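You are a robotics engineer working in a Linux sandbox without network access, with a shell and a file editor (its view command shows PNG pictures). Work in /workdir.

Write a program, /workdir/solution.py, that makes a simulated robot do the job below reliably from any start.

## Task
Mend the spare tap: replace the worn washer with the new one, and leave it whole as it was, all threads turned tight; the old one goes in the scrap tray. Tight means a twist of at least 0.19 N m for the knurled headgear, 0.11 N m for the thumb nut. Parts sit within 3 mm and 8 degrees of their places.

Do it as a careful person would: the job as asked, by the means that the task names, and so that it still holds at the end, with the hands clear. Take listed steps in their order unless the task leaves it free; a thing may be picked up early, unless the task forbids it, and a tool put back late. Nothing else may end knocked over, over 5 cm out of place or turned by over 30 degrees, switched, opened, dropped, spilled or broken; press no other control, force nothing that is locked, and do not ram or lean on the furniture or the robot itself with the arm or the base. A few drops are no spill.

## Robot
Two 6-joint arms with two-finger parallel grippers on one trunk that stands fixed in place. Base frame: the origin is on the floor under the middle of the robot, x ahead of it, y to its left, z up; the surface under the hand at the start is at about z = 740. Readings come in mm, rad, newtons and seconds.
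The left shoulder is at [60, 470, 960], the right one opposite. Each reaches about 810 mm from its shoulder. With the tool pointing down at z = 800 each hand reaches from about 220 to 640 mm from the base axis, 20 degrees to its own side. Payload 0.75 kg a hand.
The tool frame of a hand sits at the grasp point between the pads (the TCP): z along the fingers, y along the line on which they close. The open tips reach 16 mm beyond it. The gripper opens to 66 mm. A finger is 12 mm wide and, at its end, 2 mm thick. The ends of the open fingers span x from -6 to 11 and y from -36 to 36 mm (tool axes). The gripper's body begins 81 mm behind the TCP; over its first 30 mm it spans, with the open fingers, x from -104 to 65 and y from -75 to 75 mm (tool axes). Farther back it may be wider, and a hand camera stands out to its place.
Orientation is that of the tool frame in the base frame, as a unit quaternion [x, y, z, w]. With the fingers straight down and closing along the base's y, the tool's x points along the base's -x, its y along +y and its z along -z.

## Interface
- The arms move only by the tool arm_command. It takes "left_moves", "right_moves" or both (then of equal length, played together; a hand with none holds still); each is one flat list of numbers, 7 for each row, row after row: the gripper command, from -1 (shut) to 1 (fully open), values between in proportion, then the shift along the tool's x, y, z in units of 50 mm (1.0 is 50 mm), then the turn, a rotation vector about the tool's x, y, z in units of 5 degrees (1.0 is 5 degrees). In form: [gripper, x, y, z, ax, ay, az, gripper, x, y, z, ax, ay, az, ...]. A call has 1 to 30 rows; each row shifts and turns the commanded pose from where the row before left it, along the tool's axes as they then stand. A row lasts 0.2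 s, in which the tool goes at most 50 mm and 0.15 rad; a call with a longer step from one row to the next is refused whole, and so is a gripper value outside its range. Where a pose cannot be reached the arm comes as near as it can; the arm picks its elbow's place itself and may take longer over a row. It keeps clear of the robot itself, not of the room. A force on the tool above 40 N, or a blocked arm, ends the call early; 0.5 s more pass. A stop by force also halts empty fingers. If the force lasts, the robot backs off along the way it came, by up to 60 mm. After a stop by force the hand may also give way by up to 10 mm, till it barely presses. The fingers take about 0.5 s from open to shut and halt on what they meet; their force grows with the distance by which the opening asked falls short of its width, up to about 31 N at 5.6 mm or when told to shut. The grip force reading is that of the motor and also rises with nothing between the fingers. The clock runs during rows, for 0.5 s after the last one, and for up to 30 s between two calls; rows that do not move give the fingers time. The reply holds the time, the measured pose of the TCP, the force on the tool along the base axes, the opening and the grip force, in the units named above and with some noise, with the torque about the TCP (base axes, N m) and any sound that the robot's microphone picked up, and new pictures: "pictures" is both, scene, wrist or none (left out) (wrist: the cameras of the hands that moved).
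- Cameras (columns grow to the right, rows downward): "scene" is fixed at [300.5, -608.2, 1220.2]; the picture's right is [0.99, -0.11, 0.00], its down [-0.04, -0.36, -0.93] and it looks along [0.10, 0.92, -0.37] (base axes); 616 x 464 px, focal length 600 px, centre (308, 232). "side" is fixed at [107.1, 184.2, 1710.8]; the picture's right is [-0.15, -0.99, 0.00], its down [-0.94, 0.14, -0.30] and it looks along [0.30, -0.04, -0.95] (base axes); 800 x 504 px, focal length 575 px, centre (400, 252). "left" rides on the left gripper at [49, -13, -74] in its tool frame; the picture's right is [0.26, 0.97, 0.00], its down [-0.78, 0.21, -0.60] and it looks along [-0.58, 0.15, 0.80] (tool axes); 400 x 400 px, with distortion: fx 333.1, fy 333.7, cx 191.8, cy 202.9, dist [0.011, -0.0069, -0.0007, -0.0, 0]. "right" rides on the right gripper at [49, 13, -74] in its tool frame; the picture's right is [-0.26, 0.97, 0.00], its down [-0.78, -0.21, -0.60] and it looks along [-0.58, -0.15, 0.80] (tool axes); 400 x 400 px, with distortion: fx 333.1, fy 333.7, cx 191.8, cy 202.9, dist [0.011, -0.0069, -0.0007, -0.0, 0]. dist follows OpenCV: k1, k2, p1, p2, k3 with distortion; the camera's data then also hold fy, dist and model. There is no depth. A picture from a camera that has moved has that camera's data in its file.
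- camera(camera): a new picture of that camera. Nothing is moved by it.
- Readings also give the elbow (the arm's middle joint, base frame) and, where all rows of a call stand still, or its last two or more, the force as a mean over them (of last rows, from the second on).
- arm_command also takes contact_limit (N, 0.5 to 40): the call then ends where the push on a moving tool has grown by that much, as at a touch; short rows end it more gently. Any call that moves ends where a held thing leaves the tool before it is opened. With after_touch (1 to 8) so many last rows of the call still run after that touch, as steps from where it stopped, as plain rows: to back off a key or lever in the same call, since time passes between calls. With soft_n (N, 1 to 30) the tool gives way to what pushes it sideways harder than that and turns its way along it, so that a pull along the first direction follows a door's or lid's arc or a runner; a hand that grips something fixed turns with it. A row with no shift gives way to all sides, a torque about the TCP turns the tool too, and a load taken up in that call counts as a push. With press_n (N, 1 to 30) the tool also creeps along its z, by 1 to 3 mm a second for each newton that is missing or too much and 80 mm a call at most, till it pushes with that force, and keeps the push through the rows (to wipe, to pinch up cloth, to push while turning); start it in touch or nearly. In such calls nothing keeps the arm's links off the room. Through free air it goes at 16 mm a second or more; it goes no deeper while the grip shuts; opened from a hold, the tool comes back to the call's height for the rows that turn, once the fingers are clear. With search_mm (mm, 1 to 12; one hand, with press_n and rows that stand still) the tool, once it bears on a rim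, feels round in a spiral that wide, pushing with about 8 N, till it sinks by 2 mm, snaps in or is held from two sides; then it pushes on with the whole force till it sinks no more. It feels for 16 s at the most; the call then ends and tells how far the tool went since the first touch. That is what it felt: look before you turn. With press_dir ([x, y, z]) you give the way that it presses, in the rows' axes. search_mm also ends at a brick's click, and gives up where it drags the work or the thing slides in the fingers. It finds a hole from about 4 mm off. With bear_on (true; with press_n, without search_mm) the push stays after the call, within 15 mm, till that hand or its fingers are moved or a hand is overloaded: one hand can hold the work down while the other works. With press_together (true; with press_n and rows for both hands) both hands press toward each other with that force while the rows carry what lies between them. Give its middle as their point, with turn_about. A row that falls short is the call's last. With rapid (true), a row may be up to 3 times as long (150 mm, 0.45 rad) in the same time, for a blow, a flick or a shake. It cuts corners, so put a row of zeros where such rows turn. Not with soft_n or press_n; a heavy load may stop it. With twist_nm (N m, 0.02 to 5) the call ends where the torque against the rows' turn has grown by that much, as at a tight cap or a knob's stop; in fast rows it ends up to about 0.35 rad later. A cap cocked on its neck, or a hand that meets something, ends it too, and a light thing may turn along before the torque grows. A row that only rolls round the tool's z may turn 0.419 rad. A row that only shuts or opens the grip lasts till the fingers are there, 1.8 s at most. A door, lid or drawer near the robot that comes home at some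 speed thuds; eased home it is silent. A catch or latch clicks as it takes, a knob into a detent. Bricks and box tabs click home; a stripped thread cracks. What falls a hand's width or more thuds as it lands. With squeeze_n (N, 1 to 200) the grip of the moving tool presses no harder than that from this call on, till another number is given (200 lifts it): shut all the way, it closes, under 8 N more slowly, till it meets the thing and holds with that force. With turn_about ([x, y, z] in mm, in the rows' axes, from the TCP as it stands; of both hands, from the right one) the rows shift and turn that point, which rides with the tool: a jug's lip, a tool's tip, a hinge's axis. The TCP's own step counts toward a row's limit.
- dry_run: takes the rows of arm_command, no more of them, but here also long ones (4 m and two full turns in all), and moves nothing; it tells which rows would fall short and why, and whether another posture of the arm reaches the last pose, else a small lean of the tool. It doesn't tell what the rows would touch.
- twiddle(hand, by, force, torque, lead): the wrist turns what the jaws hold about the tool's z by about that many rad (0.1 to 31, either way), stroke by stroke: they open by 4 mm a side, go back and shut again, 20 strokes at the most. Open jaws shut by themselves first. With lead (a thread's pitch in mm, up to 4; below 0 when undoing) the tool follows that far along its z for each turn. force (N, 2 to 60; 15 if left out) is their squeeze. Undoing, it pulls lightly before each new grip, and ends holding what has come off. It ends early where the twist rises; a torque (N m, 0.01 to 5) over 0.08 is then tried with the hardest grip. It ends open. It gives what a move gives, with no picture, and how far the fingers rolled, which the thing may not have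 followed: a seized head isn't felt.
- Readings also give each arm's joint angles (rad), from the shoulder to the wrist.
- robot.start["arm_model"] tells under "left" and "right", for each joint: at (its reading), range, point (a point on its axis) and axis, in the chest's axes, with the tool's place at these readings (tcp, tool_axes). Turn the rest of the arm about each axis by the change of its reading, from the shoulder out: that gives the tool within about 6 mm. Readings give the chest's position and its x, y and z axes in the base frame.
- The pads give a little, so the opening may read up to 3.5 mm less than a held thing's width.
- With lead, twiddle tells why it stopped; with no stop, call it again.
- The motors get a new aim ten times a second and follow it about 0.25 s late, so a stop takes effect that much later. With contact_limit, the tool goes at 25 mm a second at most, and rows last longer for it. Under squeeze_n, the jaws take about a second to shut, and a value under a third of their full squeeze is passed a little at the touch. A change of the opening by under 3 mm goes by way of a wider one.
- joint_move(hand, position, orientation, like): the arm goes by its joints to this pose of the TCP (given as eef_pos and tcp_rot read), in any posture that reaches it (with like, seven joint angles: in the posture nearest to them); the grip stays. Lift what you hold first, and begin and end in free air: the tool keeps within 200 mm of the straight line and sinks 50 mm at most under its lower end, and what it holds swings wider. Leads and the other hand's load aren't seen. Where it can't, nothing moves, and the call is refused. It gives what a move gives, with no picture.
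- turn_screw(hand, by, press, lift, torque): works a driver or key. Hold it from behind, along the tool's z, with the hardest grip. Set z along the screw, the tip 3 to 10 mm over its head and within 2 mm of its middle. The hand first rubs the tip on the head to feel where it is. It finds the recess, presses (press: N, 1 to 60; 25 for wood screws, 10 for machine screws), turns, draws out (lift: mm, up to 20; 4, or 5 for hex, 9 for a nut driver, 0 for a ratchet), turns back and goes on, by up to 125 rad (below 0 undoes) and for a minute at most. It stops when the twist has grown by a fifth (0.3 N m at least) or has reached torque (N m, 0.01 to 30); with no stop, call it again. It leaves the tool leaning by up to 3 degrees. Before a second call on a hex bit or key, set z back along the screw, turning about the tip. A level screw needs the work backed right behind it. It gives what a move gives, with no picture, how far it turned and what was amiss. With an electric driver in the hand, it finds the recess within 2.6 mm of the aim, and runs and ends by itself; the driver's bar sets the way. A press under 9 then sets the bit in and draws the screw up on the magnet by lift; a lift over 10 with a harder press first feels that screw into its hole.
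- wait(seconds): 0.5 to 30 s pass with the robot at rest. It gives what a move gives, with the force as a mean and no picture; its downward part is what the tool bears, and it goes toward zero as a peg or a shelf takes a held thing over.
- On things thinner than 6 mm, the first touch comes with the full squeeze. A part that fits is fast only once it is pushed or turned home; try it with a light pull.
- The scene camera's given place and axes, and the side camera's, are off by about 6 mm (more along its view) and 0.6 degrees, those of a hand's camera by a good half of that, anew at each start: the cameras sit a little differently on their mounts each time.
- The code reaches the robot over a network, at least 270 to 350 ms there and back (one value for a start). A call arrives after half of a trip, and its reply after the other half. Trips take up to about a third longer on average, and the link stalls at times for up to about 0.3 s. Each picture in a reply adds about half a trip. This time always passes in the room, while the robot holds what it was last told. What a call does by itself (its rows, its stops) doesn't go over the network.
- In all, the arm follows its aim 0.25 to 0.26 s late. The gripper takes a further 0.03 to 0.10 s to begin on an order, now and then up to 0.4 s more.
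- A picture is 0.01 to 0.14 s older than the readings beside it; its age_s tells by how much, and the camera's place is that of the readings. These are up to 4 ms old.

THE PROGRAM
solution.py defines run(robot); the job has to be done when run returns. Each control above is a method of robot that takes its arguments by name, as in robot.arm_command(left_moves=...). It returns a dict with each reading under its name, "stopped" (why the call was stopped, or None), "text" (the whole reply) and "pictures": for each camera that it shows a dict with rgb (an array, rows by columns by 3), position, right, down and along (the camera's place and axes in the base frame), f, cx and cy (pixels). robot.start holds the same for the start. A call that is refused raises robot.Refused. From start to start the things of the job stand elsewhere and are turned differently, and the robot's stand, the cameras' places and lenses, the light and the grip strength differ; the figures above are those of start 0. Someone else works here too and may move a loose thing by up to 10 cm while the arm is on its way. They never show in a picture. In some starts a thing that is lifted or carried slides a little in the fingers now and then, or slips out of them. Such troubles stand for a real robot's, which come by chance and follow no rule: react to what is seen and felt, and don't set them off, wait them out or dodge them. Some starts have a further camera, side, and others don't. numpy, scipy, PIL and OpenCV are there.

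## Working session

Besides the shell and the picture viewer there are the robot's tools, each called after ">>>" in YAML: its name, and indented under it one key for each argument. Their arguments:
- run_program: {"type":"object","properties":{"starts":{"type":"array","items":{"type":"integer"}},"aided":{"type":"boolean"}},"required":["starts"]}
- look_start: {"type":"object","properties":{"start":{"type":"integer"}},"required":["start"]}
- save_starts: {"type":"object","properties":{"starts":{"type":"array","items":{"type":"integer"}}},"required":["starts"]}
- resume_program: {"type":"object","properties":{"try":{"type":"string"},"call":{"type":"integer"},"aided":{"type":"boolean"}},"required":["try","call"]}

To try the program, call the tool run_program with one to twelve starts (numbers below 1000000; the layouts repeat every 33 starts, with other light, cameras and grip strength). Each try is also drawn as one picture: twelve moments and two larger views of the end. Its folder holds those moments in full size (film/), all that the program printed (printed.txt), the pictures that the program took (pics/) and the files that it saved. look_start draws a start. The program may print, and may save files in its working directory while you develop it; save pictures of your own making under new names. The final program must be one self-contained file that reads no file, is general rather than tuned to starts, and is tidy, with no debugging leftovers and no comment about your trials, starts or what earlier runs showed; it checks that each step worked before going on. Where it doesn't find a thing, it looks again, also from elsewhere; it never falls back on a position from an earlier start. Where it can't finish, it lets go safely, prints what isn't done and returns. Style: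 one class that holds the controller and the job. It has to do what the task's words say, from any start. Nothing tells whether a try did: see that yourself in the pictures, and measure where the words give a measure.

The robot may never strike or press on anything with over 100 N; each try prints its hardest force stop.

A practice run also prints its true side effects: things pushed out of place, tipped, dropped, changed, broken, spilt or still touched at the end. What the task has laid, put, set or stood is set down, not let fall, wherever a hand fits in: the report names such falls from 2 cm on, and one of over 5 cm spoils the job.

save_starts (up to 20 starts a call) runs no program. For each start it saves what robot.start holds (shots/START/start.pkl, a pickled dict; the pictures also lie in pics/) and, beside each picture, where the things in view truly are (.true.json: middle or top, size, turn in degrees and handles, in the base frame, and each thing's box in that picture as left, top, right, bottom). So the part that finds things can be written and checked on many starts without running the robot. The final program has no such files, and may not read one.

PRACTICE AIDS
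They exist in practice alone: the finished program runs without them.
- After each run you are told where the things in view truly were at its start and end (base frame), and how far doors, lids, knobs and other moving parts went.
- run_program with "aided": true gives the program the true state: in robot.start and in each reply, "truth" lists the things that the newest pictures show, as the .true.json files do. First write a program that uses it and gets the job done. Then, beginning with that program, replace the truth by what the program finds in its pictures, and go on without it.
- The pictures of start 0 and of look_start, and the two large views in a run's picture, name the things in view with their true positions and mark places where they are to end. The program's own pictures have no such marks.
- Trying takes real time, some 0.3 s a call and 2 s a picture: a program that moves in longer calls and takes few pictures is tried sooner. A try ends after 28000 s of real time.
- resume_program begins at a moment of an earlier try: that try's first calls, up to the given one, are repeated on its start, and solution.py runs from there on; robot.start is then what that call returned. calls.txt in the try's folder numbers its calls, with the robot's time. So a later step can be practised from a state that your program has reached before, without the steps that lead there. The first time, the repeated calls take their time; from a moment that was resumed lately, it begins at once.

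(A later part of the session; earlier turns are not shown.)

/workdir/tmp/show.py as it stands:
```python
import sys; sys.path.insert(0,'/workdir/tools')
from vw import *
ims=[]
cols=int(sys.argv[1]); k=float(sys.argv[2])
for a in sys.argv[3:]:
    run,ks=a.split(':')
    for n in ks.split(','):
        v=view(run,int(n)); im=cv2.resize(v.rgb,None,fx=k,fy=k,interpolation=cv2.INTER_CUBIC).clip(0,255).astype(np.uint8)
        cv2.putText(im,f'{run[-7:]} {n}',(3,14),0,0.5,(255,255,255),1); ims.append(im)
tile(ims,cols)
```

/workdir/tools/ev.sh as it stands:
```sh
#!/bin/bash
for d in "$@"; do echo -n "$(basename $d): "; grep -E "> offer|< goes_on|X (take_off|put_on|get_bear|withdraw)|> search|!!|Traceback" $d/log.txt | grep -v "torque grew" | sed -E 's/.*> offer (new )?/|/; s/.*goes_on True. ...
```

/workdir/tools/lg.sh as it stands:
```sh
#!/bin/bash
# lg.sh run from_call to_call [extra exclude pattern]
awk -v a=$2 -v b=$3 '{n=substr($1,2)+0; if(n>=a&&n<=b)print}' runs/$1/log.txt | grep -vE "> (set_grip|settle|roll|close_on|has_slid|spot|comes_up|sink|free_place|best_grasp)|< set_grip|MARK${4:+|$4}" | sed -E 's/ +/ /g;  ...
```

>>> run_program:
  starts: [0,1,5,6,7,11,12,13,14,15,16,17]
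  aided: true

```text
start 0: the program ran to its end; ended at 1117 s after 505 calls; force stops 0; side effects: none; picture: runs/031_start0/film.png
truly, at the start (base frame, mm): new washer middle [319.0, 146.0, 759.0], turned -176.0 degrees; bell cover middle [436.0, 100.0, 838.0], turned -90.0 degrees; cross handle middle [436.0, 100.0, 870.0], turned -90.0 degrees; thumb nut middle [436.0, 100.0, 885.0], turned -90.0 degrees; scrap top [491.0, 265.0, 744.0], turned -88.0 degrees; scrap tray middle [491.0, 265.0, 753.0], turned -88.0 degrees; red tin middle [391.0, -235.0, 763.0], turned 0.0 degrees
truly, at the end (base frame, mm): new washer middle [437.0, 99.0, 817.0], turned -169.0 degrees; bell cover middle [437.0, 99.0, 838.0], turned -90.0 degrees; cross handle middle [436.0, 100.0, 870.0], turned -84.0 degrees; thumb nut middle [436.0, 100.0, 885.0], turned 44.0 degrees; worn washer middle [491.0, 266.0, 763.0], turned -69.0 degrees; scrap top [491.0, 265.0, 744.0], turned -88.0 degrees; scrap tray middle [491.0, 265.0, 753.0], turned -88.0 degrees; long spoon middle [334.0, -451.0, 757.0], turned -90.0 degrees; spoon rest middle [334.0, -448.0, 748.0], turned -90.0 degrees; rice rack middle [431.0, -375.0, 755.0], turned -90.0 degrees; divider middle [441.0, -541.0, 755.0], turned -30.0 degrees; red tin middle [391.0, -235.0, 763.0], turned 0.0 degrees; tiffin frame middle [546.0, -450.0, 820.0], turned -90.0 degrees
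The tap is mended.
calls 505 looks 55 clock 1116.6

start 1: the program ran to its end; ended at 1086 s after 500 calls; force stops 0; side effects: none; picture: runs/031_start1/film.png
truly, at the start (base frame, mm): new washer middle [454.0, 12.0, 759.0], turned 89.0 degrees; bell cover middle [336.0, 100.0, 838.0], turned -90.0 degrees; cross handle middle [336.0, 100.0, 870.0], turned -90.0 degrees; thumb nut middle [336.0, 100.0, 885.0], turned -90.0 degrees; scrap top [391.0, 265.0, 744.0], turned -88.0 degrees; scrap tray middle [391.0, 265.0, 753.0], turned -88.0 degrees; red tin middle [291.0, -235.0, 763.0], turned 0.0 degrees; yellow tin middle [471.0, -235.0, 763.0], turned 0.0 degrees; tap leaflet middle [633.0, 81.0, 873.0], turned -101.0 degrees
truly, at the end (base frame, mm): new washer middle [336.0, 100.0, 817.0], turned -155.0 degrees; bell cover middle [336.0, 99.0, 838.0], turned -89.0 degrees; cross handle middle [336.0, 100.0, 870.0], turned -90.0 degrees; thumb nut middle [336.0, 100.0, 885.0], turned 60.0 degrees; worn washer middle [391.0, 266.0, 763.0], turned -68.0 degrees; scrap top [391.0, 265.0, 744.0], turned -88.0 degrees; scrap tray middle [391.0, 265.0, 753.0], turned -88.0 degrees; long spoon middle [234.0, -451.0, 757.0], turned -90.0 degrees; spoon rest middle [234.0, -448.0, 748.0], turned -90.0 degrees; rice rack middle [331.0, -375.0, 755.0], turned -90.0 degrees; divider middle [341.0, -541.0, 755.0], turned -30.0 degrees; red tin middle [291.0, -235.0, 763.0], turned 0.0 degrees; tiffin frame middle [446.0, -450.0, 820.0], turned -90.0 degrees; tap leaflet middle [633.0, 81.0, 873.0], turned -101.0 degrees; yellow tin middle [471.0, -235.0, 763.0], turned 0.0 degrees
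The tap is mended.
calls 500 looks 55 clock 1085.5

start 5: the program ran to its end; ended at 1061 s after 516 calls; force stops 0; side effects: none; picture: runs/031_start5/film.png
truly, at the start (base frame, mm): new washer middle [506.0, 80.0, 759.0], turned 0.0 degrees; bell cover middle [336.0, 100.0, 838.0], turned -90.0 degrees; cross handle middle [336.0, 100.0, 870.0], turned -90.0 degrees; thumb nut middle [336.0, 100.0, 885.0], turned -90.0 degrees; scrap top [391.0, 265.0, 744.0], turned -88.0 degrees; red tin middle [291.0, -235.0, 763.0], turned 0.0 degrees; yellow tin middle [471.0, -235.0, 763.0], turned 0.0 degrees; scrap tray middle [391.0, 265.0, 753.0], turned -88.0 degrees; tap leaflet middle [658.0, 104.0, 873.0], turned -84.0 degrees; rice rack middle [331.0, -375.0, 755.0], turned -90.0 degrees
truly, at the end (base frame, mm): new washer middle [336.0, 100.0, 817.0], turned 19.0 degrees; bell cover middle [336.0, 99.0, 838.0], turned -89.0 degrees; cross handle middle [336.0, 100.0, 870.0], turned -86.0 degrees; thumb nut middle [336.0, 100.0, 885.0], turned -130.0 degrees; worn washer middle [389.0, 262.0, 763.0], turned -69.0 degrees; scrap top [393.0, 264.0, 744.0], turned -88.0 degrees; scrap tray middle [393.0, 264.0, 753.0], turned -88.0 degrees; long spoon middle [234.0, -451.0, 757.0], turned -90.0 degrees; spoon rest middle [234.0, -448.0, 748.0], turned -90.0 degrees; rice rack middle [331.0, -375.0, 755.0], turned -90.0 degrees; divider middle [341.0, -541.0, 755.0], turned -30.0 degrees; red tin middle [291.0, -235.0, 763.0], turned 0.0 degrees; tiffin frame middle [446.0, -450.0, 820.0], turned -90.0 degrees; tap leaflet middle [658.0, 104.0, 873.0], turned -84.0 degrees; yellow tin middle [471.0, -235.0, 763.0], turned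 0.0 degrees
The tap is mended.
calls 516 looks 55 clock 1061.3

start 6: the program ran to its end; ended at 1035 s after 488 calls; force stops 0; side effects: none; picture: runs/031_start6/film.png
truly, at the start (base frame, mm): new washer middle [324.0, 78.0, 759.0], turned 50.0 degrees; bell cover middle [436.0, 100.0, 838.0], turned -90.0 degrees; cross handle middle [436.0, 100.0, 870.0], turned -90.0 degrees; thumb nut middle [436.0, 100.0, 885.0], turned -90.0 degrees; scrap top [491.0, 265.0, 744.0], turned -88.0 degrees; red tin middle [391.0, -235.0, 763.0], turned 0.0 degrees; scrap tray middle [491.0, 265.0, 753.0], turned -88.0 degrees; yellow tin middle [571.0, -235.0, 763.0], turned 0.0 degrees; rice rack middle [431.0, -375.0, 755.0], turned -90.0 degrees
truly, at the end (base frame, mm): new washer middle [437.0, 99.0, 817.0], turned 76.0 degrees; bell cover middle [437.0, 99.0, 838.0], turned -95.0 degrees; cross handle middle [436.0, 100.0, 870.0], turned -91.0 degrees; thumb nut middle [436.0, 100.0, 885.0], turned 69.0 degrees; worn washer middle [492.0, 262.0, 763.0], turned -71.0 degrees; scrap top [491.0, 265.0, 744.0], turned -88.0 degrees; scrap tray middle [491.0, 265.0, 753.0], turned -88.0 degrees; long spoon middle [334.0, -451.0, 757.0], turned -90.0 degrees; spoon rest middle [334.0, -448.0, 748.0], turned -90.0 degrees; rice rack middle [431.0, -375.0, 755.0], turned -90.0 degrees; divider middle [441.0, -541.0, 755.0], turned -30.0 degrees; red tin middle [391.0, -235.0, 763.0], turned 0.0 degrees; tiffin frame middle [546.0, -450.0, 820.0], turned -90.0 degrees
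The tap is mended.
calls 488 looks 55 clock 1035.1

start 7: the program ran to its end; ended at 1154 s after 537 calls; force stops 0; side effects: none; picture: runs/031_start7/film.png
truly, at the start (base frame, mm): new washer middle [242.0, -41.0, 759.0], turned -148.0 degrees; bell cover middle [336.0, 100.0, 838.0], turned -90.0 degrees; cross handle middle [336.0, 100.0, 870.0], turned -90.0 degrees; thumb nut middle [336.0, 100.0, 885.0], turned -90.0 degrees; scrap top [391.0, 265.0, 744.0], turned -88.0 degrees; scrap tray middle [391.0, 265.0, 753.0], turned -88.0 degrees; red tin middle [291.0, -235.0, 763.0], turned 0.0 degrees; tap leaflet middle [622.0, 75.0, 873.0], turned -82.0 degrees; yellow tin middle [471.0, -235.0, 763.0], turned 0.0 degrees
truly, at the end (base frame, mm): new washer middle [336.0, 100.0, 817.0], turned 155.0 degrees; bell cover middle [337.0, 99.0, 838.0], turned -89.0 degrees; cross handle middle [336.0, 100.0, 870.0], turned -17.0 degrees; thumb nut middle [336.0, 100.0, 885.0], turned 153.0 degrees; worn washer middle [391.0, 267.0, 763.0], turned -68.0 degrees; scrap top [392.0, 265.0, 744.0], turned -88.0 degrees; scrap tray middle [392.0, 265.0, 753.0], turned -88.0 degrees; long spoon middle [234.0, -451.0, 757.0], turned -90.0 degrees; spoon rest middle [234.0, -448.0, 748.0], turned -90.0 degrees; rice rack middle [331.0, -375.0, 755.0], turned -90.0 degrees; divider middle [341.0, -541.0, 755.0], turned -30.0 degrees; red tin middle [291.0, -235.0, 763.0], turned 0.0 degrees; tiffin frame middle [446.0, -450.0, 820.0], turned -90.0 degrees; tap leaflet middle [622.0, 75.0, 873.0], turned -82.0 degrees; yellow tin middle [471.0, -235.0, 763.0], turned 0.0 degrees
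Trying again, because the nut slipped from the fingers.
Trying again, because the nut is not seen on the tap.
Trying again, because the nut is not seen on the tap.
Trying again, because the nut is not seen on the tap.
Stopped because the nut is not seen on the tap. Not done: fitting the nut.
calls 537 looks 70 clock 1153.7

start 11: the program ran to its end; ended at 1113 s after 511 calls; force stops 0; side effects: none; picture: runs/031_start11/film.png
truly, at the start (base frame, mm): new washer middle [401.0, 10.0, 759.0], turned -33.0 degrees; bell cover middle [336.0, 100.0, 838.0], turned -90.0 degrees; cross handle middle [336.0, 100.0, 870.0], turned -90.0 degrees; thumb nut middle [336.0, 100.0, 885.0], turned -90.0 degrees; scrap top [391.0, 265.0, 744.0], turned -88.0 degrees; red tin middle [291.0, -235.0, 763.0], turned 0.0 degrees; yellow tin middle [471.0, -235.0, 763.0], turned 0.0 degrees; tap leaflet middle [629.0, 86.0, 873.0], turned -97.0 degrees; scrap tray middle [391.0, 265.0, 753.0], turned -88.0 degrees; rice rack middle [331.0, -375.0, 755.0], turned -90.0 degrees
truly, at the end (base frame, mm): new washer middle [336.0, 100.0, 817.0], turned 116.0 degrees; bell cover middle [337.0, 99.0, 838.0], turned -89.0 degrees; cross handle middle [336.0, 100.0, 870.0], turned -89.0 degrees; thumb nut middle [336.0, 100.0, 885.0], turned 52.0 degrees; worn washer middle [391.0, 266.0, 763.0], turned -68.0 degrees; scrap top [391.0, 265.0, 744.0], turned -88.0 degrees; scrap tray middle [391.0, 265.0, 753.0], turned -88.0 degrees; long spoon middle [234.0, -451.0, 757.0], turned -90.0 degrees; spoon rest middle [234.0, -448.0, 748.0], turned -90.0 degrees; rice rack middle [331.0, -375.0, 755.0], turned -90.0 degrees; divider middle [341.0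, -541.0, 755.0], turned -30.0 degrees; red tin middle [291.0, -235.0, 763.0], turned 0.0 degrees; tiffin frame middle [446.0, -450.0, 820.0], turned -90.0 degrees; tap leaflet middle [629.0, 86.0, 873.0], turned -97.0 degrees; yellow tin middle [471.0, -235.0, 763.0], turned 0.0 degrees
The tap is mended.
calls 511 looks 56 clock 1112.7

start 12: the program ran to its end; ended at 1066 s after 491 calls; force stops 0; side effects: none; picture: runs/031_start12/film.png
truly, at the start (base frame, mm): new washer middle [372.0, 136.0, 759.0], turned 165.0 degrees; bell cover middle [436.0, 100.0, 838.0], turned -90.0 degrees; cross handle middle [436.0, 100.0, 870.0], turned -90.0 degrees; knurled headgear middle [436.0, 100.0, 848.0], turned -90.0 degrees; thumb nut middle [436.0, 100.0, 885.0], turned -90.0 degrees; scrap top [491.0, 265.0, 744.0], turned -88.0 degrees; red tin middle [391.0, -235.0, 763.0], turned 0.0 degrees; yellow tin middle [571.0, -235.0, 763.0], turned 0.0 degrees; scrap tray middle [491.0, 265.0, 753.0], turned -88.0 degrees; rice rack middle [431.0, -375.0, 755.0], turned -90.0 degrees; tap leaflet middle [691.0, 118.0, 873.0], turned -97.0 degrees
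truly, at the end (base frame, mm): new washer middle [437.0, 100.0, 817.0], turned -177.0 degrees; bell cover middle [437.0, 99.0, 838.0], turned -90.0 degrees; cross handle middle [436.0, 100.0, 870.0], turned -97.0 degrees; knurled headgear middle [436.0, 100.0, 848.0], turned -97.0 degrees; thumb nut middle [436.0, 100.0, 885.0], turned 68.0 degrees; worn washer middle [491.0, 262.0, 763.0], turned -71.0 degrees; scrap top [492.0, 264.0, 744.0], turned -88.0 degrees; scrap tray middle [492.0, 264.0, 753.0], turned -88.0 degrees; long spoon middle [334.0, -451.0, 757.0], turned -90.0 degrees; spoon rest middle [334.0, -448.0, 748.0], turned -90.0 degrees; rice rack middle [431.0, -375.0, 755.0], turned -90.0 degrees; red tin middle [391.0, -235.0, 763.0], turned 0.0 degrees; divider middle [441.0, -541.0, 755.0], turned -30.0 degrees
The tap is mended.
calls 491 looks 55 clock 1066.3

start 13: the program ran to its end; ended at 1105 s after 523 calls; force stops 0; side effects: none; picture: runs/031_start13/film.png
truly, at the start (base frame, mm): new washer middle [325.0, 65.0, 759.0], turned -42.0 degrees; bell cover middle [436.0, 100.0, 838.0], turned -90.0 degrees; cross handle middle [436.0, 100.0, 870.0], turned -90.0 degrees; thumb nut middle [436.0, 100.0, 885.0], turned -90.0 degrees; scrap top [491.0, 265.0, 744.0], turned -88.0 degrees; red tin middle [391.0, -235.0, 763.0], turned 0.0 degrees; yellow tin middle [571.0, -235.0, 763.0], turned 0.0 degrees; rice rack middle [431.0, -375.0, 755.0], turned -90.0 degrees; scrap tray middle [491.0, 265.0, 753.0], turned -88.0 degrees
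truly, at the end (base frame, mm): new washer middle [436.0, 100.0, 817.0], turned -31.0 degrees; bell cover middle [437.0, 99.0, 838.0], turned -90.0 degrees; cross handle middle [436.0, 100.0, 870.0], turned -88.0 degrees; thumb nut middle [436.0, 100.0, 885.0], turned 53.0 degrees; worn washer middle [492.0, 264.0, 763.0], turned -70.0 degrees; scrap top [492.0, 264.0, 744.0], turned -88.0 degrees; scrap tray middle [492.0, 264.0, 753.0], turned -88.0 degrees; long spoon middle [334.0, -451.0, 757.0], turned -90.0 degrees; spoon rest middle [334.0, -448.0, 748.0], turned -90.0 degrees; rice rack middle [431.0, -375.0, 755.0], turned -90.0 degrees; red tin middle [391.0, -235.0, 763.0], turned 0.0 degrees; divider middle [441.0, -541.0, 755.0], turned -30.0 degrees
Trying again, because the handle slipped from the fingers.
The tap is mended.
calls 523 looks 61 clock 1104.8

start 14: the program ran to its end; ended at 438 s after 197 calls; force stops 0; side effects: none; picture: runs/031_start14/film.png
truly, at the start (base frame, mm): new washer middle [316.0, 21.0, 759.0], turned -55.0 degrees; bell cover middle [436.0, 100.0, 838.0], turned -90.0 degrees; cross handle middle [436.0, 100.0, 870.0], turned -90.0 degrees; thumb nut middle [436.0, 100.0, 885.0], turned -90.0 degrees; scrap top [491.0, 265.0, 744.0], turned -88.0 degrees; scrap tray middle [491.0, 265.0, 753.0], turned -88.0 degrees; red tin middle [391.0, -235.0, 763.0], turned 0.0 degrees; tap leaflet middle [716.0, 110.0, 873.0], turned -80.0 degrees
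truly, at the end (base frame, mm): new washer middle [316.0, 21.0, 759.0], turned -55.0 degrees; bell cover middle [436.0, 99.0, 838.0], turned -103.0 degrees; cross handle middle [453.0, 170.0, 750.0], turned -132.0 degrees; knurled headgear middle [436.0, 100.0, 848.0], turned -90.0 degrees; thumb nut middle [376.0, 193.0, 748.0], turned 19.0 degrees; scrap top [494.0, 280.0, 744.0], turned -92.0 degrees; scrap tray middle [494.0, 280.0, 753.0], turned -92.0 degrees; long spoon middle [334.0, -451.0, 757.0], turned -90.0 degrees; spoon rest middle [334.0, -448.0, 748.0], turned -90.0 degrees; rice rack middle [431.0, -375.0, 755.0], turned -90.0 degrees; red tin middle [391.0, -235.0, 763.0], turned 0.0 degrees; divider middle [441.0, -541.0, 755.0], turned -30.0 degrees
Trying again, because the handle slipped from the fingers.
Trying again, because the handle slipped from the fingers.
Trying again, because the handle slipped from the fingers.
Trying again, because the fingers missed the handle.
Stopped because the handle slipped from the fingers. Not done: taking off the handle, taking off the bell, taking off the headgear, taking off the worn washer, fitting the new washer, fitting the headgear, fitting the bell, fitting the handle, fitting the nut.
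calls 197 looks 39 clock 437.4

start 15: the program ran to its end; ended at 1074 s after 494 calls; force stops 0; side effects: none; picture: runs/031_start15/film.png
truly, at the start (base frame, mm): new washer middle [405.0, -63.0, 759.0], turned -104.0 degrees; bell cover middle [336.0, 100.0, 838.0], turned -90.0 degrees; cross handle middle [336.0, 100.0, 870.0], turned -90.0 degrees; thumb nut middle [336.0, 100.0, 885.0], turned -90.0 degrees; scrap top [391.0, 265.0, 744.0], turned -88.0 degrees; red tin middle [291.0, -235.0, 763.0], turned 0.0 degrees; yellow tin middle [471.0, -235.0, 763.0], turned 0.0 degrees; scrap tray middle [391.0, 265.0, 753.0], turned -88.0 degrees
truly, at the end (base frame, mm): new washer middle [336.0, 99.0, 817.0], turned -101.0 degrees; bell cover middle [336.0, 99.0, 838.0], turned -89.0 degrees; cross handle middle [336.0, 100.0, 870.0], turned -88.0 degrees; thumb nut middle [336.0, 100.0, 885.0], turned 65.0 degrees; worn washer middle [393.0, 262.0, 763.0], turned -66.0 degrees; scrap top [392.0, 265.0, 744.0], turned -88.0 degrees; scrap tray middle [392.0, 265.0, 753.0], turned -88.0 degrees; long spoon middle [234.0, -451.0, 757.0], turned -90.0 degrees; spoon rest middle [234.0, -448.0, 748.0], turned -90.0 degrees; rice rack middle [331.0, -375.0, 755.0], turned -90.0 degrees; divider middle [341.0, -541.0, 755.0], turned -30.0 degrees; red tin middle [291.0, -235.0, 763.0], turned 0.0 degrees; tiffin frame middle [446.0, -450.0, 820.0], turned -90.0 degrees; yellow tin middle [471.0, -235.0, 763.0], turned 0.0 degrees
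The tap is mended.
calls 494 looks 55 clock 1073.8

start 16: the program ran to its end; ended at 1057 s after 491 calls; force stops 0; side effects: none; picture: runs/031_start16/film.png
truly, at the start (base frame, mm): new washer middle [477.0, -7.0, 759.0], turned 34.0 degrees; bell cover middle [336.0, 100.0, 838.0], turned -90.0 degrees; cross handle middle [336.0, 100.0, 870.0], turned -90.0 degrees; knurled headgear middle [336.0, 100.0, 848.0], turned -90.0 degrees; thumb nut middle [336.0, 100.0, 885.0], turned -90.0 degrees; scrap top [391.0, 265.0, 744.0], turned -88.0 degrees; scrap tray middle [391.0, 265.0, 753.0], turned -88.0 degrees; tap leaflet middle [619.0, 124.0, 873.0], turned -90.0 degrees; red tin middle [291.0, -235.0, 763.0], turned 0.0 degrees; yellow tin middle [471.0, -235.0, 763.0], turned 0.0 degrees
truly, at the end (base frame, mm): new washer middle [337.0, 100.0, 817.0], turned 29.0 degrees; bell cover middle [337.0, 100.0, 838.0], turned -91.0 degrees; cross handle middle [336.0, 100.0, 870.0], turned -84.0 degrees; thumb nut middle [336.0, 100.0, 885.0], turned 55.0 degrees; worn washer middle [391.0, 268.0, 763.0], turned -68.0 degrees; scrap top [392.0, 265.0, 744.0], turned -88.0 degrees; scrap tray middle [392.0, 265.0, 753.0], turned -88.0 degrees; long spoon middle [234.0, -451.0, 757.0], turned -90.0 degrees; spoon rest middle [234.0, -448.0, 748.0], turned -90.0 degrees; rice rack middle [331.0, -375.0, 755.0], turned -90.0 degrees; divider middle [341.0, -541.0, 755.0], turned -30.0 degrees; red tin middle [291.0, -235.0, 763.0], turned 0.0 degrees; tiffin frame middle [446.0, -450.0, 820.0], turned -90.0 degrees; tap leaflet middle [619.0, 124.0, 873.0], turned -90.0 degrees; yellow tin middle [471.0, -235.0, 763.0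], turned 0.0 degrees
The tap is mended.
calls 491 looks 55 clock 1057.2

start 17: the program ran to its end; ended at 1074 s after 507 calls; force stops 0; side effects: none; picture: runs/031_start17/film.png
truly, at the start (base frame, mm): new washer middle [233.0, 64.0, 759.0], turned 62.0 degrees; bell cover middle [336.0, 100.0, 838.0], turned -90.0 degrees; cross handle middle [336.0, 100.0, 870.0], turned -90.0 degrees; thumb nut middle [336.0, 100.0, 885.0], turned -90.0 degrees; scrap top [391.0, 265.0, 744.0], turned -88.0 degrees; red tin middle [291.0, -235.0, 763.0], turned 0.0 degrees; tap leaflet middle [601.0, 130.0, 873.0], turned -83.0 degrees; yellow tin middle [471.0, -235.0, 763.0], turned 0.0 degrees; scrap tray middle [391.0, 265.0, 753.0], turned -88.0 degrees
truly, at the end (base frame, mm): new washer middle [336.0, 99.0, 817.0], turned 1.0 degrees; bell cover middle [337.0, 100.0, 838.0], turned -89.0 degrees; cross handle middle [336.0, 100.0, 870.0], turned -104.0 degrees; thumb nut middle [336.0, 100.0, 885.0], turned 56.0 degrees; worn washer middle [393.0, 264.0, 763.0], turned -98.0 degrees; scrap top [394.0, 263.0, 744.0], turned -88.0 degrees; scrap tray middle [394.0, 263.0, 753.0], turned -88.0 degrees; long spoon middle [234.0, -451.0, 757.0], turned -90.0 degrees; spoon rest middle [234.0, -448.0, 748.0], turned -90.0 degrees; rice rack middle [331.0, -375.0, 755.0], turned -90.0 degrees; divider middle [341.0, -541.0, 755.0], turned -30.0 degrees; red tin middle [291.0, -235.0, 763.0], turned 0.0 degrees; tap leaflet middle [601.0, 130.0, 873.0], turned -83.0 degrees; tiffin frame middle [446.0, -450.0, 820.0], turned -90.0 degrees; yellow tin middle [471.0, -235.0, 763.0], turned 0.0 degrees
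The tap is mended.
calls 507 looks 57 clock 1074.2
```

```bash
cd /workdir; tools/ev.sh runs/031_start*; grep -h "< set_aside\|< scrap" runs/031_start*/log.txt | sed -E 's/.*< //' | sed -E 's/np.int64//g; s/np.float[0-9]+//g' | awk '{printf "%s %s%s; ", substr($1,1,3), $3,$4}'
```

```text
031_start0: |washer T |headgear T |bell T |handle T |nut T calls 505 looks 55 clock 1116.6
031_start1: |washer T |headgear T |bell T |handle T |nut T calls 500 looks 55 clock 1085.5
031_start11: |washer T |headgear T |bell T |handle T |nut T calls 511 looks 56 clock 1112.7
031_start12: |washer T |headgear T |bell T |handle T |nut T calls 491 looks 55 clock 1066.3
031_start13: !!@113 arm_command {'stopped': 'stopped in row 9 (left hand): the  X@113(the handle slipped from the fingers) search@116(handle) |washer T |headgear T |bell T |handle T |nut T calls 523 looks 61 clock 1104.8
031_start14: !!@115 arm_command {'stopped': 'stopped in row 11 (left hand): the X@115(the handle slipped from the fingers) search@118(handle) !!@132 arm_command {'stopped': 'stopped in row 10 (left hand): the X@132(the handle slipped from the fingers) search@135(handle) !!@149 arm_command {'stopped': 'stopped in row 6 (left hand): the  X@149(the handle slipped from the fingers) search@152(handle) X@170(the fingers missed the handle) !!@193 arm_command {'stopped': 'stopped in row 9 (left hand): the  X@193(the handle slipped from the fingers) calls 197 looks 39 clock 437.4
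031_start15: |washer T |headgear T |bell T |handle T |nut T calls 494 looks 55 clock 1073.8
031_start16: |washer T |headgear T |bell T |handle T |nut T calls 491 looks 55 clock 1057.2
031_start17: search@203(tray) |washer T |headgear T |bell T |handle T |nut T calls 507 looks 57 clock 1074.2
031_start5: |washer T |headgear T |bell T |handle T |nut T calls 516 looks 55 clock 1061.3
031_start6: |washer T |headgear T |bell T |handle T |nut T calls 488 looks 55 clock 1035.1
031_start7: |washer T |headgear T |bell f T search@399(handle) |handle T |nut T !!@513 arm_command {'stopped': 'stopped in row 11 (left hand): the X@513(the nut slipped from the fingers) X@517(the nut is not seen on the tap) X@518(the nut is not seen on the tap) X@522(the nut is not seen on the tap) X@523(the nut is not seen on the tap) X@527(the nut is not seen on the tap) X@528(the nut is not seen on the tap) X@532(the nut is not seen on the tap) X@533(the nut is not seen on the tap) calls 537 looks 70 clock 1153.7
set (61,(0)); set (135,(0)); set (132,(0)); set (108,(0)); scr 1253.6851806640625; set (61,(0)); set (149,(0)); set (78,(0)); set (81,(0)); scr 1295.781494140625; set (61,(0)); set (112,(0)); set (102,(0)); set (90,(0)); scr 1215.174072265625; set (61,(0)); set (130,(0)); set (126,(0)); set (109,(0)); scr 1224.613037109375; set (61,(0)); set (134,(0)); set (135,(0)); set (91,(0)); scr 1281.89599609375; set (61,(0)); set (61,(0)); set (126,(0)); set (64,(0)); set (89,(0)); scr 1268.75927734375; set (61,(0)); set (155,(0)); set (134,(0)); set (76,(0)); scr 1280.7213134765625; set (61,(0)); set (109,(0)); set (73,(0)); set (96,(0)); scr 1248.0087890625; set (61,(0)); set (141,(0)); set (90,(0)); set (109,(0)); scr 1197.763671875; set (61,(0)); set (131,(0)); set (129,(0)); set (109,(0)); scr 1212.00390625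; set (61,(0)); set (122,(0)); set (88,(0)); set (109,(0)); scr 1297.5887451171875; 
```

```bash
cd /workdir; for s in 13 14; do echo == $s; n=$(grep -m1 " X " runs/031_start$s/log.txt | sed -E 's/^\[([0-9]+).*/\1/'); tools/lg.sh 031_start$s $((n-10)) $((n+3)); done
```

```text
== 13
103 trim [-0.02 -0.54 0.62] <[2.18 -1.67 161.38] y-46> j-0.00 F[-5.9 5.8 -1.2] Mz 0.02 w 49.9
104 move [-0.88 1.5 1.21] <[2.99 -3.61 140.79] y-46> j-0.00 F[6. -6. -0.4] Mz 0.02 w 49.9
105 trim [-0.13 -0.27 1.1] <[2.28 -1.92 140.9] y-46> j-0.01 F[0.3 -0.1 -0.3] Mz 0.03 w 49.9
106 < close_on in_hand [3.3 -0.59 17.1] tilt [0.25 0.01] part <[-0. 0. 124.] y-1 l[0. -0.]> w 29.3 
106 > draw_out
107 move [0.12 -0.07 3.42] <[2.73 -2.05 148.3] y-46> j-0.00 F[-1.9 2.1 -2.8] Mz -0.01 w 29.3
108 move [-1.19 0.79 -0.89] <[3.88 -2.76 163.32] y-46> j-0.01 F[-0.1 -0.3 -0.2] Mz -0.02 w 29.0
109 move [0.19 -0.07 1.69] <[2.64 -2. 171.38] y-46> j-0.01 F[0.7 -0.5 -1.4] Mz -0.05 w 29.0
109 > set_aside
109 < free_place <[-57.05 155.3 17.08] y-36 l[-0.2 0.16]> 
110 move [-0.58 0.69 -2.18] <[-107.92 117.76 177.39] y-36> j0.16 F[2.5 -2.5 -0.1] Mz 0.04 w 28.7
111 look 20 handle [-109.2 120.6] z159.0 y-80.0 t2
111 > stand <[-57.05 155.3 17.08] y-36 l[-0.2 0.16]>
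112 move [2.47 -0.66 -0.23] <[-59.49 156.03 175.33] y-36> j-0.00 F[-1.3 0.6 -1.7] Mz 0.01 w 28.7
113 !! arm_command {'stopped': 'stopped in row 9 (left hand): the held thing left the tool; the commanded pose is now the measured one', 'heard': 'thu
113 X stand the handle slipped from the fingers
113 X set_aside the handle slipped from the fingers
113 X take_off the handle slipped from the fingers
114 look 21 handle [-54.8 135.3] z0.0 y-62.0 t0
114 > back_off
115 move [0.73 0.5 -2.21] <[-58.79 156.33 176.21] y-36> j-0.01 F[-0.4 -1.3 -0.8] Mz -0.01 w 0.0
115 > take_off handle
115 > fetch handle
116 > search handle
== 14
106 move [-0.57 1.7 0.41] <[2.64 -3.86 173.59] y-46> j0.05 F[4.1 -3.6 0.5] Mz 0.03 w 49.7
107 move [0.12 2.38 -1.84] <[1.99 -4.47 163.84] y-46> j0.05 F[0.8 -2. 1.5] Mz 0.08 w 49.7
108 trim [0.04 0.25 1.24] <[2.08 -2.47 160.76] y-46> j0.05 F[3. -3.2 0.6] Mz 0.01 w 49.7
109 move [0.38 -2.64 1.14] <[1.78 0.42 140.86] y-46> j0.05 F[-4.8 6. -1.3] Mz -0.05 w 49.7
110 trim [0.06 0.71 1.15] <[2.1 -2.77 140.85] y-46> j0.05 F[-0.3 -0.2 0.3] Mz 0.02 w 49.7
111 < close_on in_hand [2.75 0.16 17.03] tilt [-0.03 -0.41] part <[0. 0. 124.] y-1 l[0. 0.]> w 30.1 
111 > draw_out
112 move [-0.28 -0.3 3.46] <[2.17 -1.68 148.24] y-45> j0.05 F[4.1 -4.1 -0.2] Mz -0.02 w 30.1
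113 move [0.19 -0.47 2.14] <[1.72 -1.58 160.22] y-45> j0.05 F[4.5 -4.8 -0.8] Mz 0.01 w 30.1
114 move [0.4 0.07 1.] <[1.48 -2.07 172.03] y-45> j0.05 F[2.6 -2.3 -0.4] Mz -0.01 w 30.1
114 > set_aside
114 < free_place <[-58.91 178.28 17.04] y-32 l[-0.19 -0.37]> 
115 !! arm_command {'stopped': 'stopped in row 11 (left hand): the held thing left the tool; the commanded pose is now the measured one', 'stopped in 
115 X set_aside the handle slipped from the fingers
115 X take_off the handle slipped from the fingers
116 look 20 handle [-16.5 74.1] z-1.0 y-90.0 t6
116 > back_off
117 move [-0.09 1.1 0.2] <[-19.33 101.01 176.28] y-40> j0.02 F[-4.52 3.83 -0.46] Mz -0.08 w 0.0
117 > take_off handle
117 > fetch handle
118 > search handle
```

```bash
cd /workdir; tools/lg.sh 031_start14 119 197 "spot|best_grasp|trim|search" | cut -c1-125 | awk '/close_on/{p=1} /back_off/{p=0} p'; grep -h '!!' runs/031_start{7,13,14}/log.txt | grep -v "torque grew" | cut -c1-400 | head -3
```

```text
129 < close_on in_hand [3.83 -0.09 18.29] tilt [-9.9 -0.33] part <[-15.57 73.43 0.] y2 l[-0. -0.]> w 30.1 
130 look 24 handle [-16.6 73.1] z-2.0 y-88.0 t7
131 move [0.12 -0.52 3.2] <[-15.07 73.61 40.47] y-43> j-0.02 F[-0.8 0.2 -1.9] Mz 0.0 w 30.1
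131 > set_aside
131 < free_place <[-61.86 179.4 18.67] y-32 l[8.24 -5.49]> 
132 !! arm_command {'stopped': 'stopped in row 10 (left hand): the held thing left the tool; the commanded pose is now the me
132 X set_aside the handle slipped from the fingers
132 X take_off the handle slipped from the fingers
133 look 25 handle [24.5 76.9] z-3.0 y-45.0 t10
147 < close_on in_hand [2.76 0.07 18.12] tilt [0.18 0.18] part <[24.03 78.55 0.] y43 l[-0. 0.]> w 30.8 
148 look 29 handle [24.5 77.9] z-2.0 y-47.0 t9
149 !! arm_command {'stopped': 'stopped in row 6 (left hand): the held thing left the tool; the commanded pose is now the mea
149 X fetch the handle slipped from the fingers
149 X take_off the handle slipped from the fingers
150 look 30 handle [26.4 71.8] z-1.0 y-71.0 t10
170 X close_on the fingers missed the handle
170 X fetch the fingers missed the handle
170 X take_off the fingers missed the handle
171 look 34 handle [22.5 76.9] z-4.0 y-96.0 t10
190 < close_on in_hand [6.08 1.83 20.14] tilt [-0.43 -0.13] part <[23.97 77.79 0.] y-4 l[-0. 0.]> w 29.9 
191 look 38 handle [27.5 77.8] z-2.0 y-93.0 t9
192 move [0.33 -0.75 2.29] <[29.31 81.06 42.89] y41> j1.41 F[1.4 -1.1 -1.6] Mz -0.05 w 29.7
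192 > set_aside
192 < free_place <[-59.65 176.55 20.19] y-32 l[0.3 -0.33]> 
193 !! arm_command {'stopped': 'stopped in row 9 (left hand): the held thing left the tool; the commanded pose is now the mea
193 X set_aside the handle slipped from the fingers
193 X take_off the handle slipped from the fingers
194 look 39 handle [17.4 69.9] z-1.0 y-132.0 t9
194 > withdraw
[513 1120s]          !! arm_command {'stopped': 'stopped in row 11 (left hand): the held thing left the tool; the commanded pose is now the measured one', 'stopped in row 11 (left hand)': 'the held thing left the tool; the commanded pose is now the measured one'}
[113 263s]          !! arm_command {'stopped': 'stopped in row 9 (left hand): the held thing left the tool; the commanded pose is now the measured one', 'heard': 'thud', 'stopped in row 9 (left hand)': 'the held thing left the tool; the commanded pose is now the measured one'}
[115 272s]        !! arm_command {'stopped': 'stopped in row 11 (left hand): the held thing left the tool; the commanded pose is now the measured one', 'stopped in row 11 (left hand)': 'the held thing left the tool; the commanded pose is now the measured one'}
```

```bash
cd /workdir; tools/lg.sh 031_start7 440 518 "trim|regrip|close_on" | cut -c1-135; python3 tmp/show.py 4 1 031_start7:61,62,63,64 031_start14:20,24,27,30
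```

```text
440 move [0.27 -0.16 1.06] <[2.22 -2.97 161.99] y-58> j-0.10 F[0.7 -0.4 -1.8] Mz -0.03 w 50.2
440 > inspect handle
441 move [-0.28 0.49 -1.2] <[2.48 -3.45 175.2] y-58> j-0.10 F[4.5 -6.4 1.1] Mz 0.05 w 50.2
442 move [-1.47 0.14 -0.89] <[-0.27 11.82 174.89] y-82> j-0.53 F[4.2 -5.4 0.5] Mz 0.08 w 50.2
443 look 53 handle [0. 0.] z124.0 y-14.0 t0
443 > recentre view53
443 < recentre tap [333.73 105.92]
443 < inspect {pose=<[-0.08 -0.06 124.31] y77 l[0. -0.]> score=0.93 rise=0.31} 
443 > put_on nut
443 > fetch nut
444 < best_grasp <[-48.65 143.83 20.] y-59 l[0. 0.]> 
445 move [1.08 -0.59 -3.65] <[-57.43 157.44 177.65] y-59> j-0.29 F[-0.6 1.8 -1.3] Mz 0.04 w 66.0
446 move [-0.87 0.42 -3.2] <[-55.47 156.36 88.2] y-59> j-0.29 F[-1.3 0.5 -0.9] Mz 0.04 w 66.0
447 look 54 nut [-46.6 145.8] z0.0 y29.0 t0
447 < spot {pose=<[-48.49 144.61 -0.] y-0 l[0. -0.]> score=0.87} 
449 move [0.25 -1.93 -1.47] <[-48.49 146.15 39.97] y-59> j-0.28 F[-2.1 2.2 0.2] Mz 0.04 w 36.0
451 move [-3.63 2.33 -1.32] <[-44.65 141.94 21.32] y-59> j-0.29 F[0.2 -1.6 -1.] Mz 0.05 w 36.0
452 look 55 nut [-46.6 145.8] z0.0 y29.0 t0
454 move [-2.56 1.8 -2.47] <[-46.69 142.18 22.47] y-59> j-0.27 F[0.6 -0.2 -0.9] Mz 0.0 w 36.0
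458 look 56 nut [-46.5 144.8] z0.0 y29.0 t0
459 move [-0.66 0.61 -1.32] <[-47.9 143.19 45.98] y-59> j-0.27 F[-0.4 1.2 -0.6] Mz -0.06 w 22.1
459 > offer nut
460 move [1.74 -0.52 2.78] <[-49.55 143.77 174.88] y-60> j-0.28 F[-1. 0.2 -2.3] Mz 0.05 w 22.1
462 move [2.11 1.31 2.] <[-2.49 -1.25 179.66] y97> j2.61 F[-2.9 3.6 -1.2] Mz -0.02 w 22.1
463 look 57 nut [-3. -1.] z160.0 y-175.0 t1
463 > recentre view57
463 < recentre tap [333.79 105.96]
463 > goes_on 1.69 [0. 0. 0.]
465 move [1.52 -0.09 1.75] <[-1.84 0.21 170.91] y97> j2.61 F[-1.8 1.6 -2.2] Mz 0.07 w 22.1
473 < sink 4.61 
474 < roll True <[0.73 -0.51 161.08] y158> j-2.61 F[-2.4 2.7 1.8] Mz 0.12 w 22.1
478 < comes_up False 
478 < goes_on True 
478 > screw_home nut 5.70
480 < roll True <[1.32 -1.64 162.6] y97> j2.61 F[-1.2 2.1 0.1] Mz -0.14 w 36.0
482 move [-0.68 1.51 2.22] <[0.62 -1.01 159.98] y97> j2.61 F[2.5 -2.2 -1.1] Mz 0.01 w 36.0
485 < roll True <[-0.16 0.2 159.65] y157> j-2.62 F[-1.1 1.2 -0.5] Mz 0.13 w 22.1
487 < roll True <[0.13 0.1 159.93] y97> j2.61 F[3. -4.2 -0.5] Mz -0.13 w 36.0
489 < roll True <[0.52 -0.2 159.32] y158> j-2.61 F[1. -1.9 -0.1] Mz 0.14 w 22.1
491 < roll True <[0.54 0.71 160.06] y97> j2.61 F[1.8 -2.5 -1.] Mz -0.07 w 36.0
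493 < roll True <[-0.45 -0.1 159.55] y158> j-2.61 F[1.7 -3.4 -0.1] Mz 0.16 w 22.1
495 < roll True <[0.37 -1.1 161.81] y97> j2.61 F[1.6 -1.2 0.] Mz -0.12 w 36.0
498 < roll True <[-1.18 0.22 159.25] y157> j-2.62 F[-2.6 1.2 0.2] Mz 0.05 w 22.1
500 < roll True <[0.28 -0.99 160.16] y97> j2.61 F[2.6 -2.7 -0.8] Mz -0.09 w 36.0
503 < roll True <[-0.87 -0.18 158.27] y157> j-2.62 F[-2.1 1.3 0.] Mz 0.17 w 22.1
505 < roll True <[0.2 -1.18 158.6] y97> j2.60 F[0.7 -2. -0.3] Mz -0.12 w 36.0
508 < roll True <[-0.08 -0.27 158.56] y157> j-2.63 F[-1.9 3. -0.7] Mz 0.11 w 21.8
510 < roll True <[1.01 -1.08 159.52] y96> j2.60 F[3.4 -4.4 0.1] Mz -0.1 w 36.0
513 !! arm_command {'stopped': 'stopped in row 11 (left hand): the held thing left the tool; the commanded pose is now the measured one
513 X roll the nut slipped from the fingers
513 X screw_home the nut slipped from the fingers
513 X put_on the nut slipped from the fingers
514 look 58 nut [0. 0.] z137.0 y153.0 t0
514 > back_off
515 move [0.28 0.37 3.34] <[9.26 11.73 177.66] y-123> j-1.25 F[2.5 -4.3 -0.1] Mz 0.01 w 0.0
515 > put_on nut
515 > take_off nut
515 > take_from_tap nut
515 > inspect nut
516 move [0.92 0.83 1.39] <[-2.62 11.03 179.61] y-82> j-0.52 F[4.2 -4.6 0.5] Mz -0.06 w 0.0
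517 look 59 nut [0. 0.] z137.0 y153.0 t0
517 > recentre view59
517 < recentre tap [333.86 105.98]
517 < inspect {pose=<[0. 0. 136.5] y-0 l[0. 0.]> score=0.00 rise=0.00} 
517 X take_from_tap the nut is not seen on the tap
517 X take_off the nut is not seen on the tap
518 look 60 nut [0. 0.] z137.0 y153.0 t0
518 X put_on the nut is not seen on the tap
```

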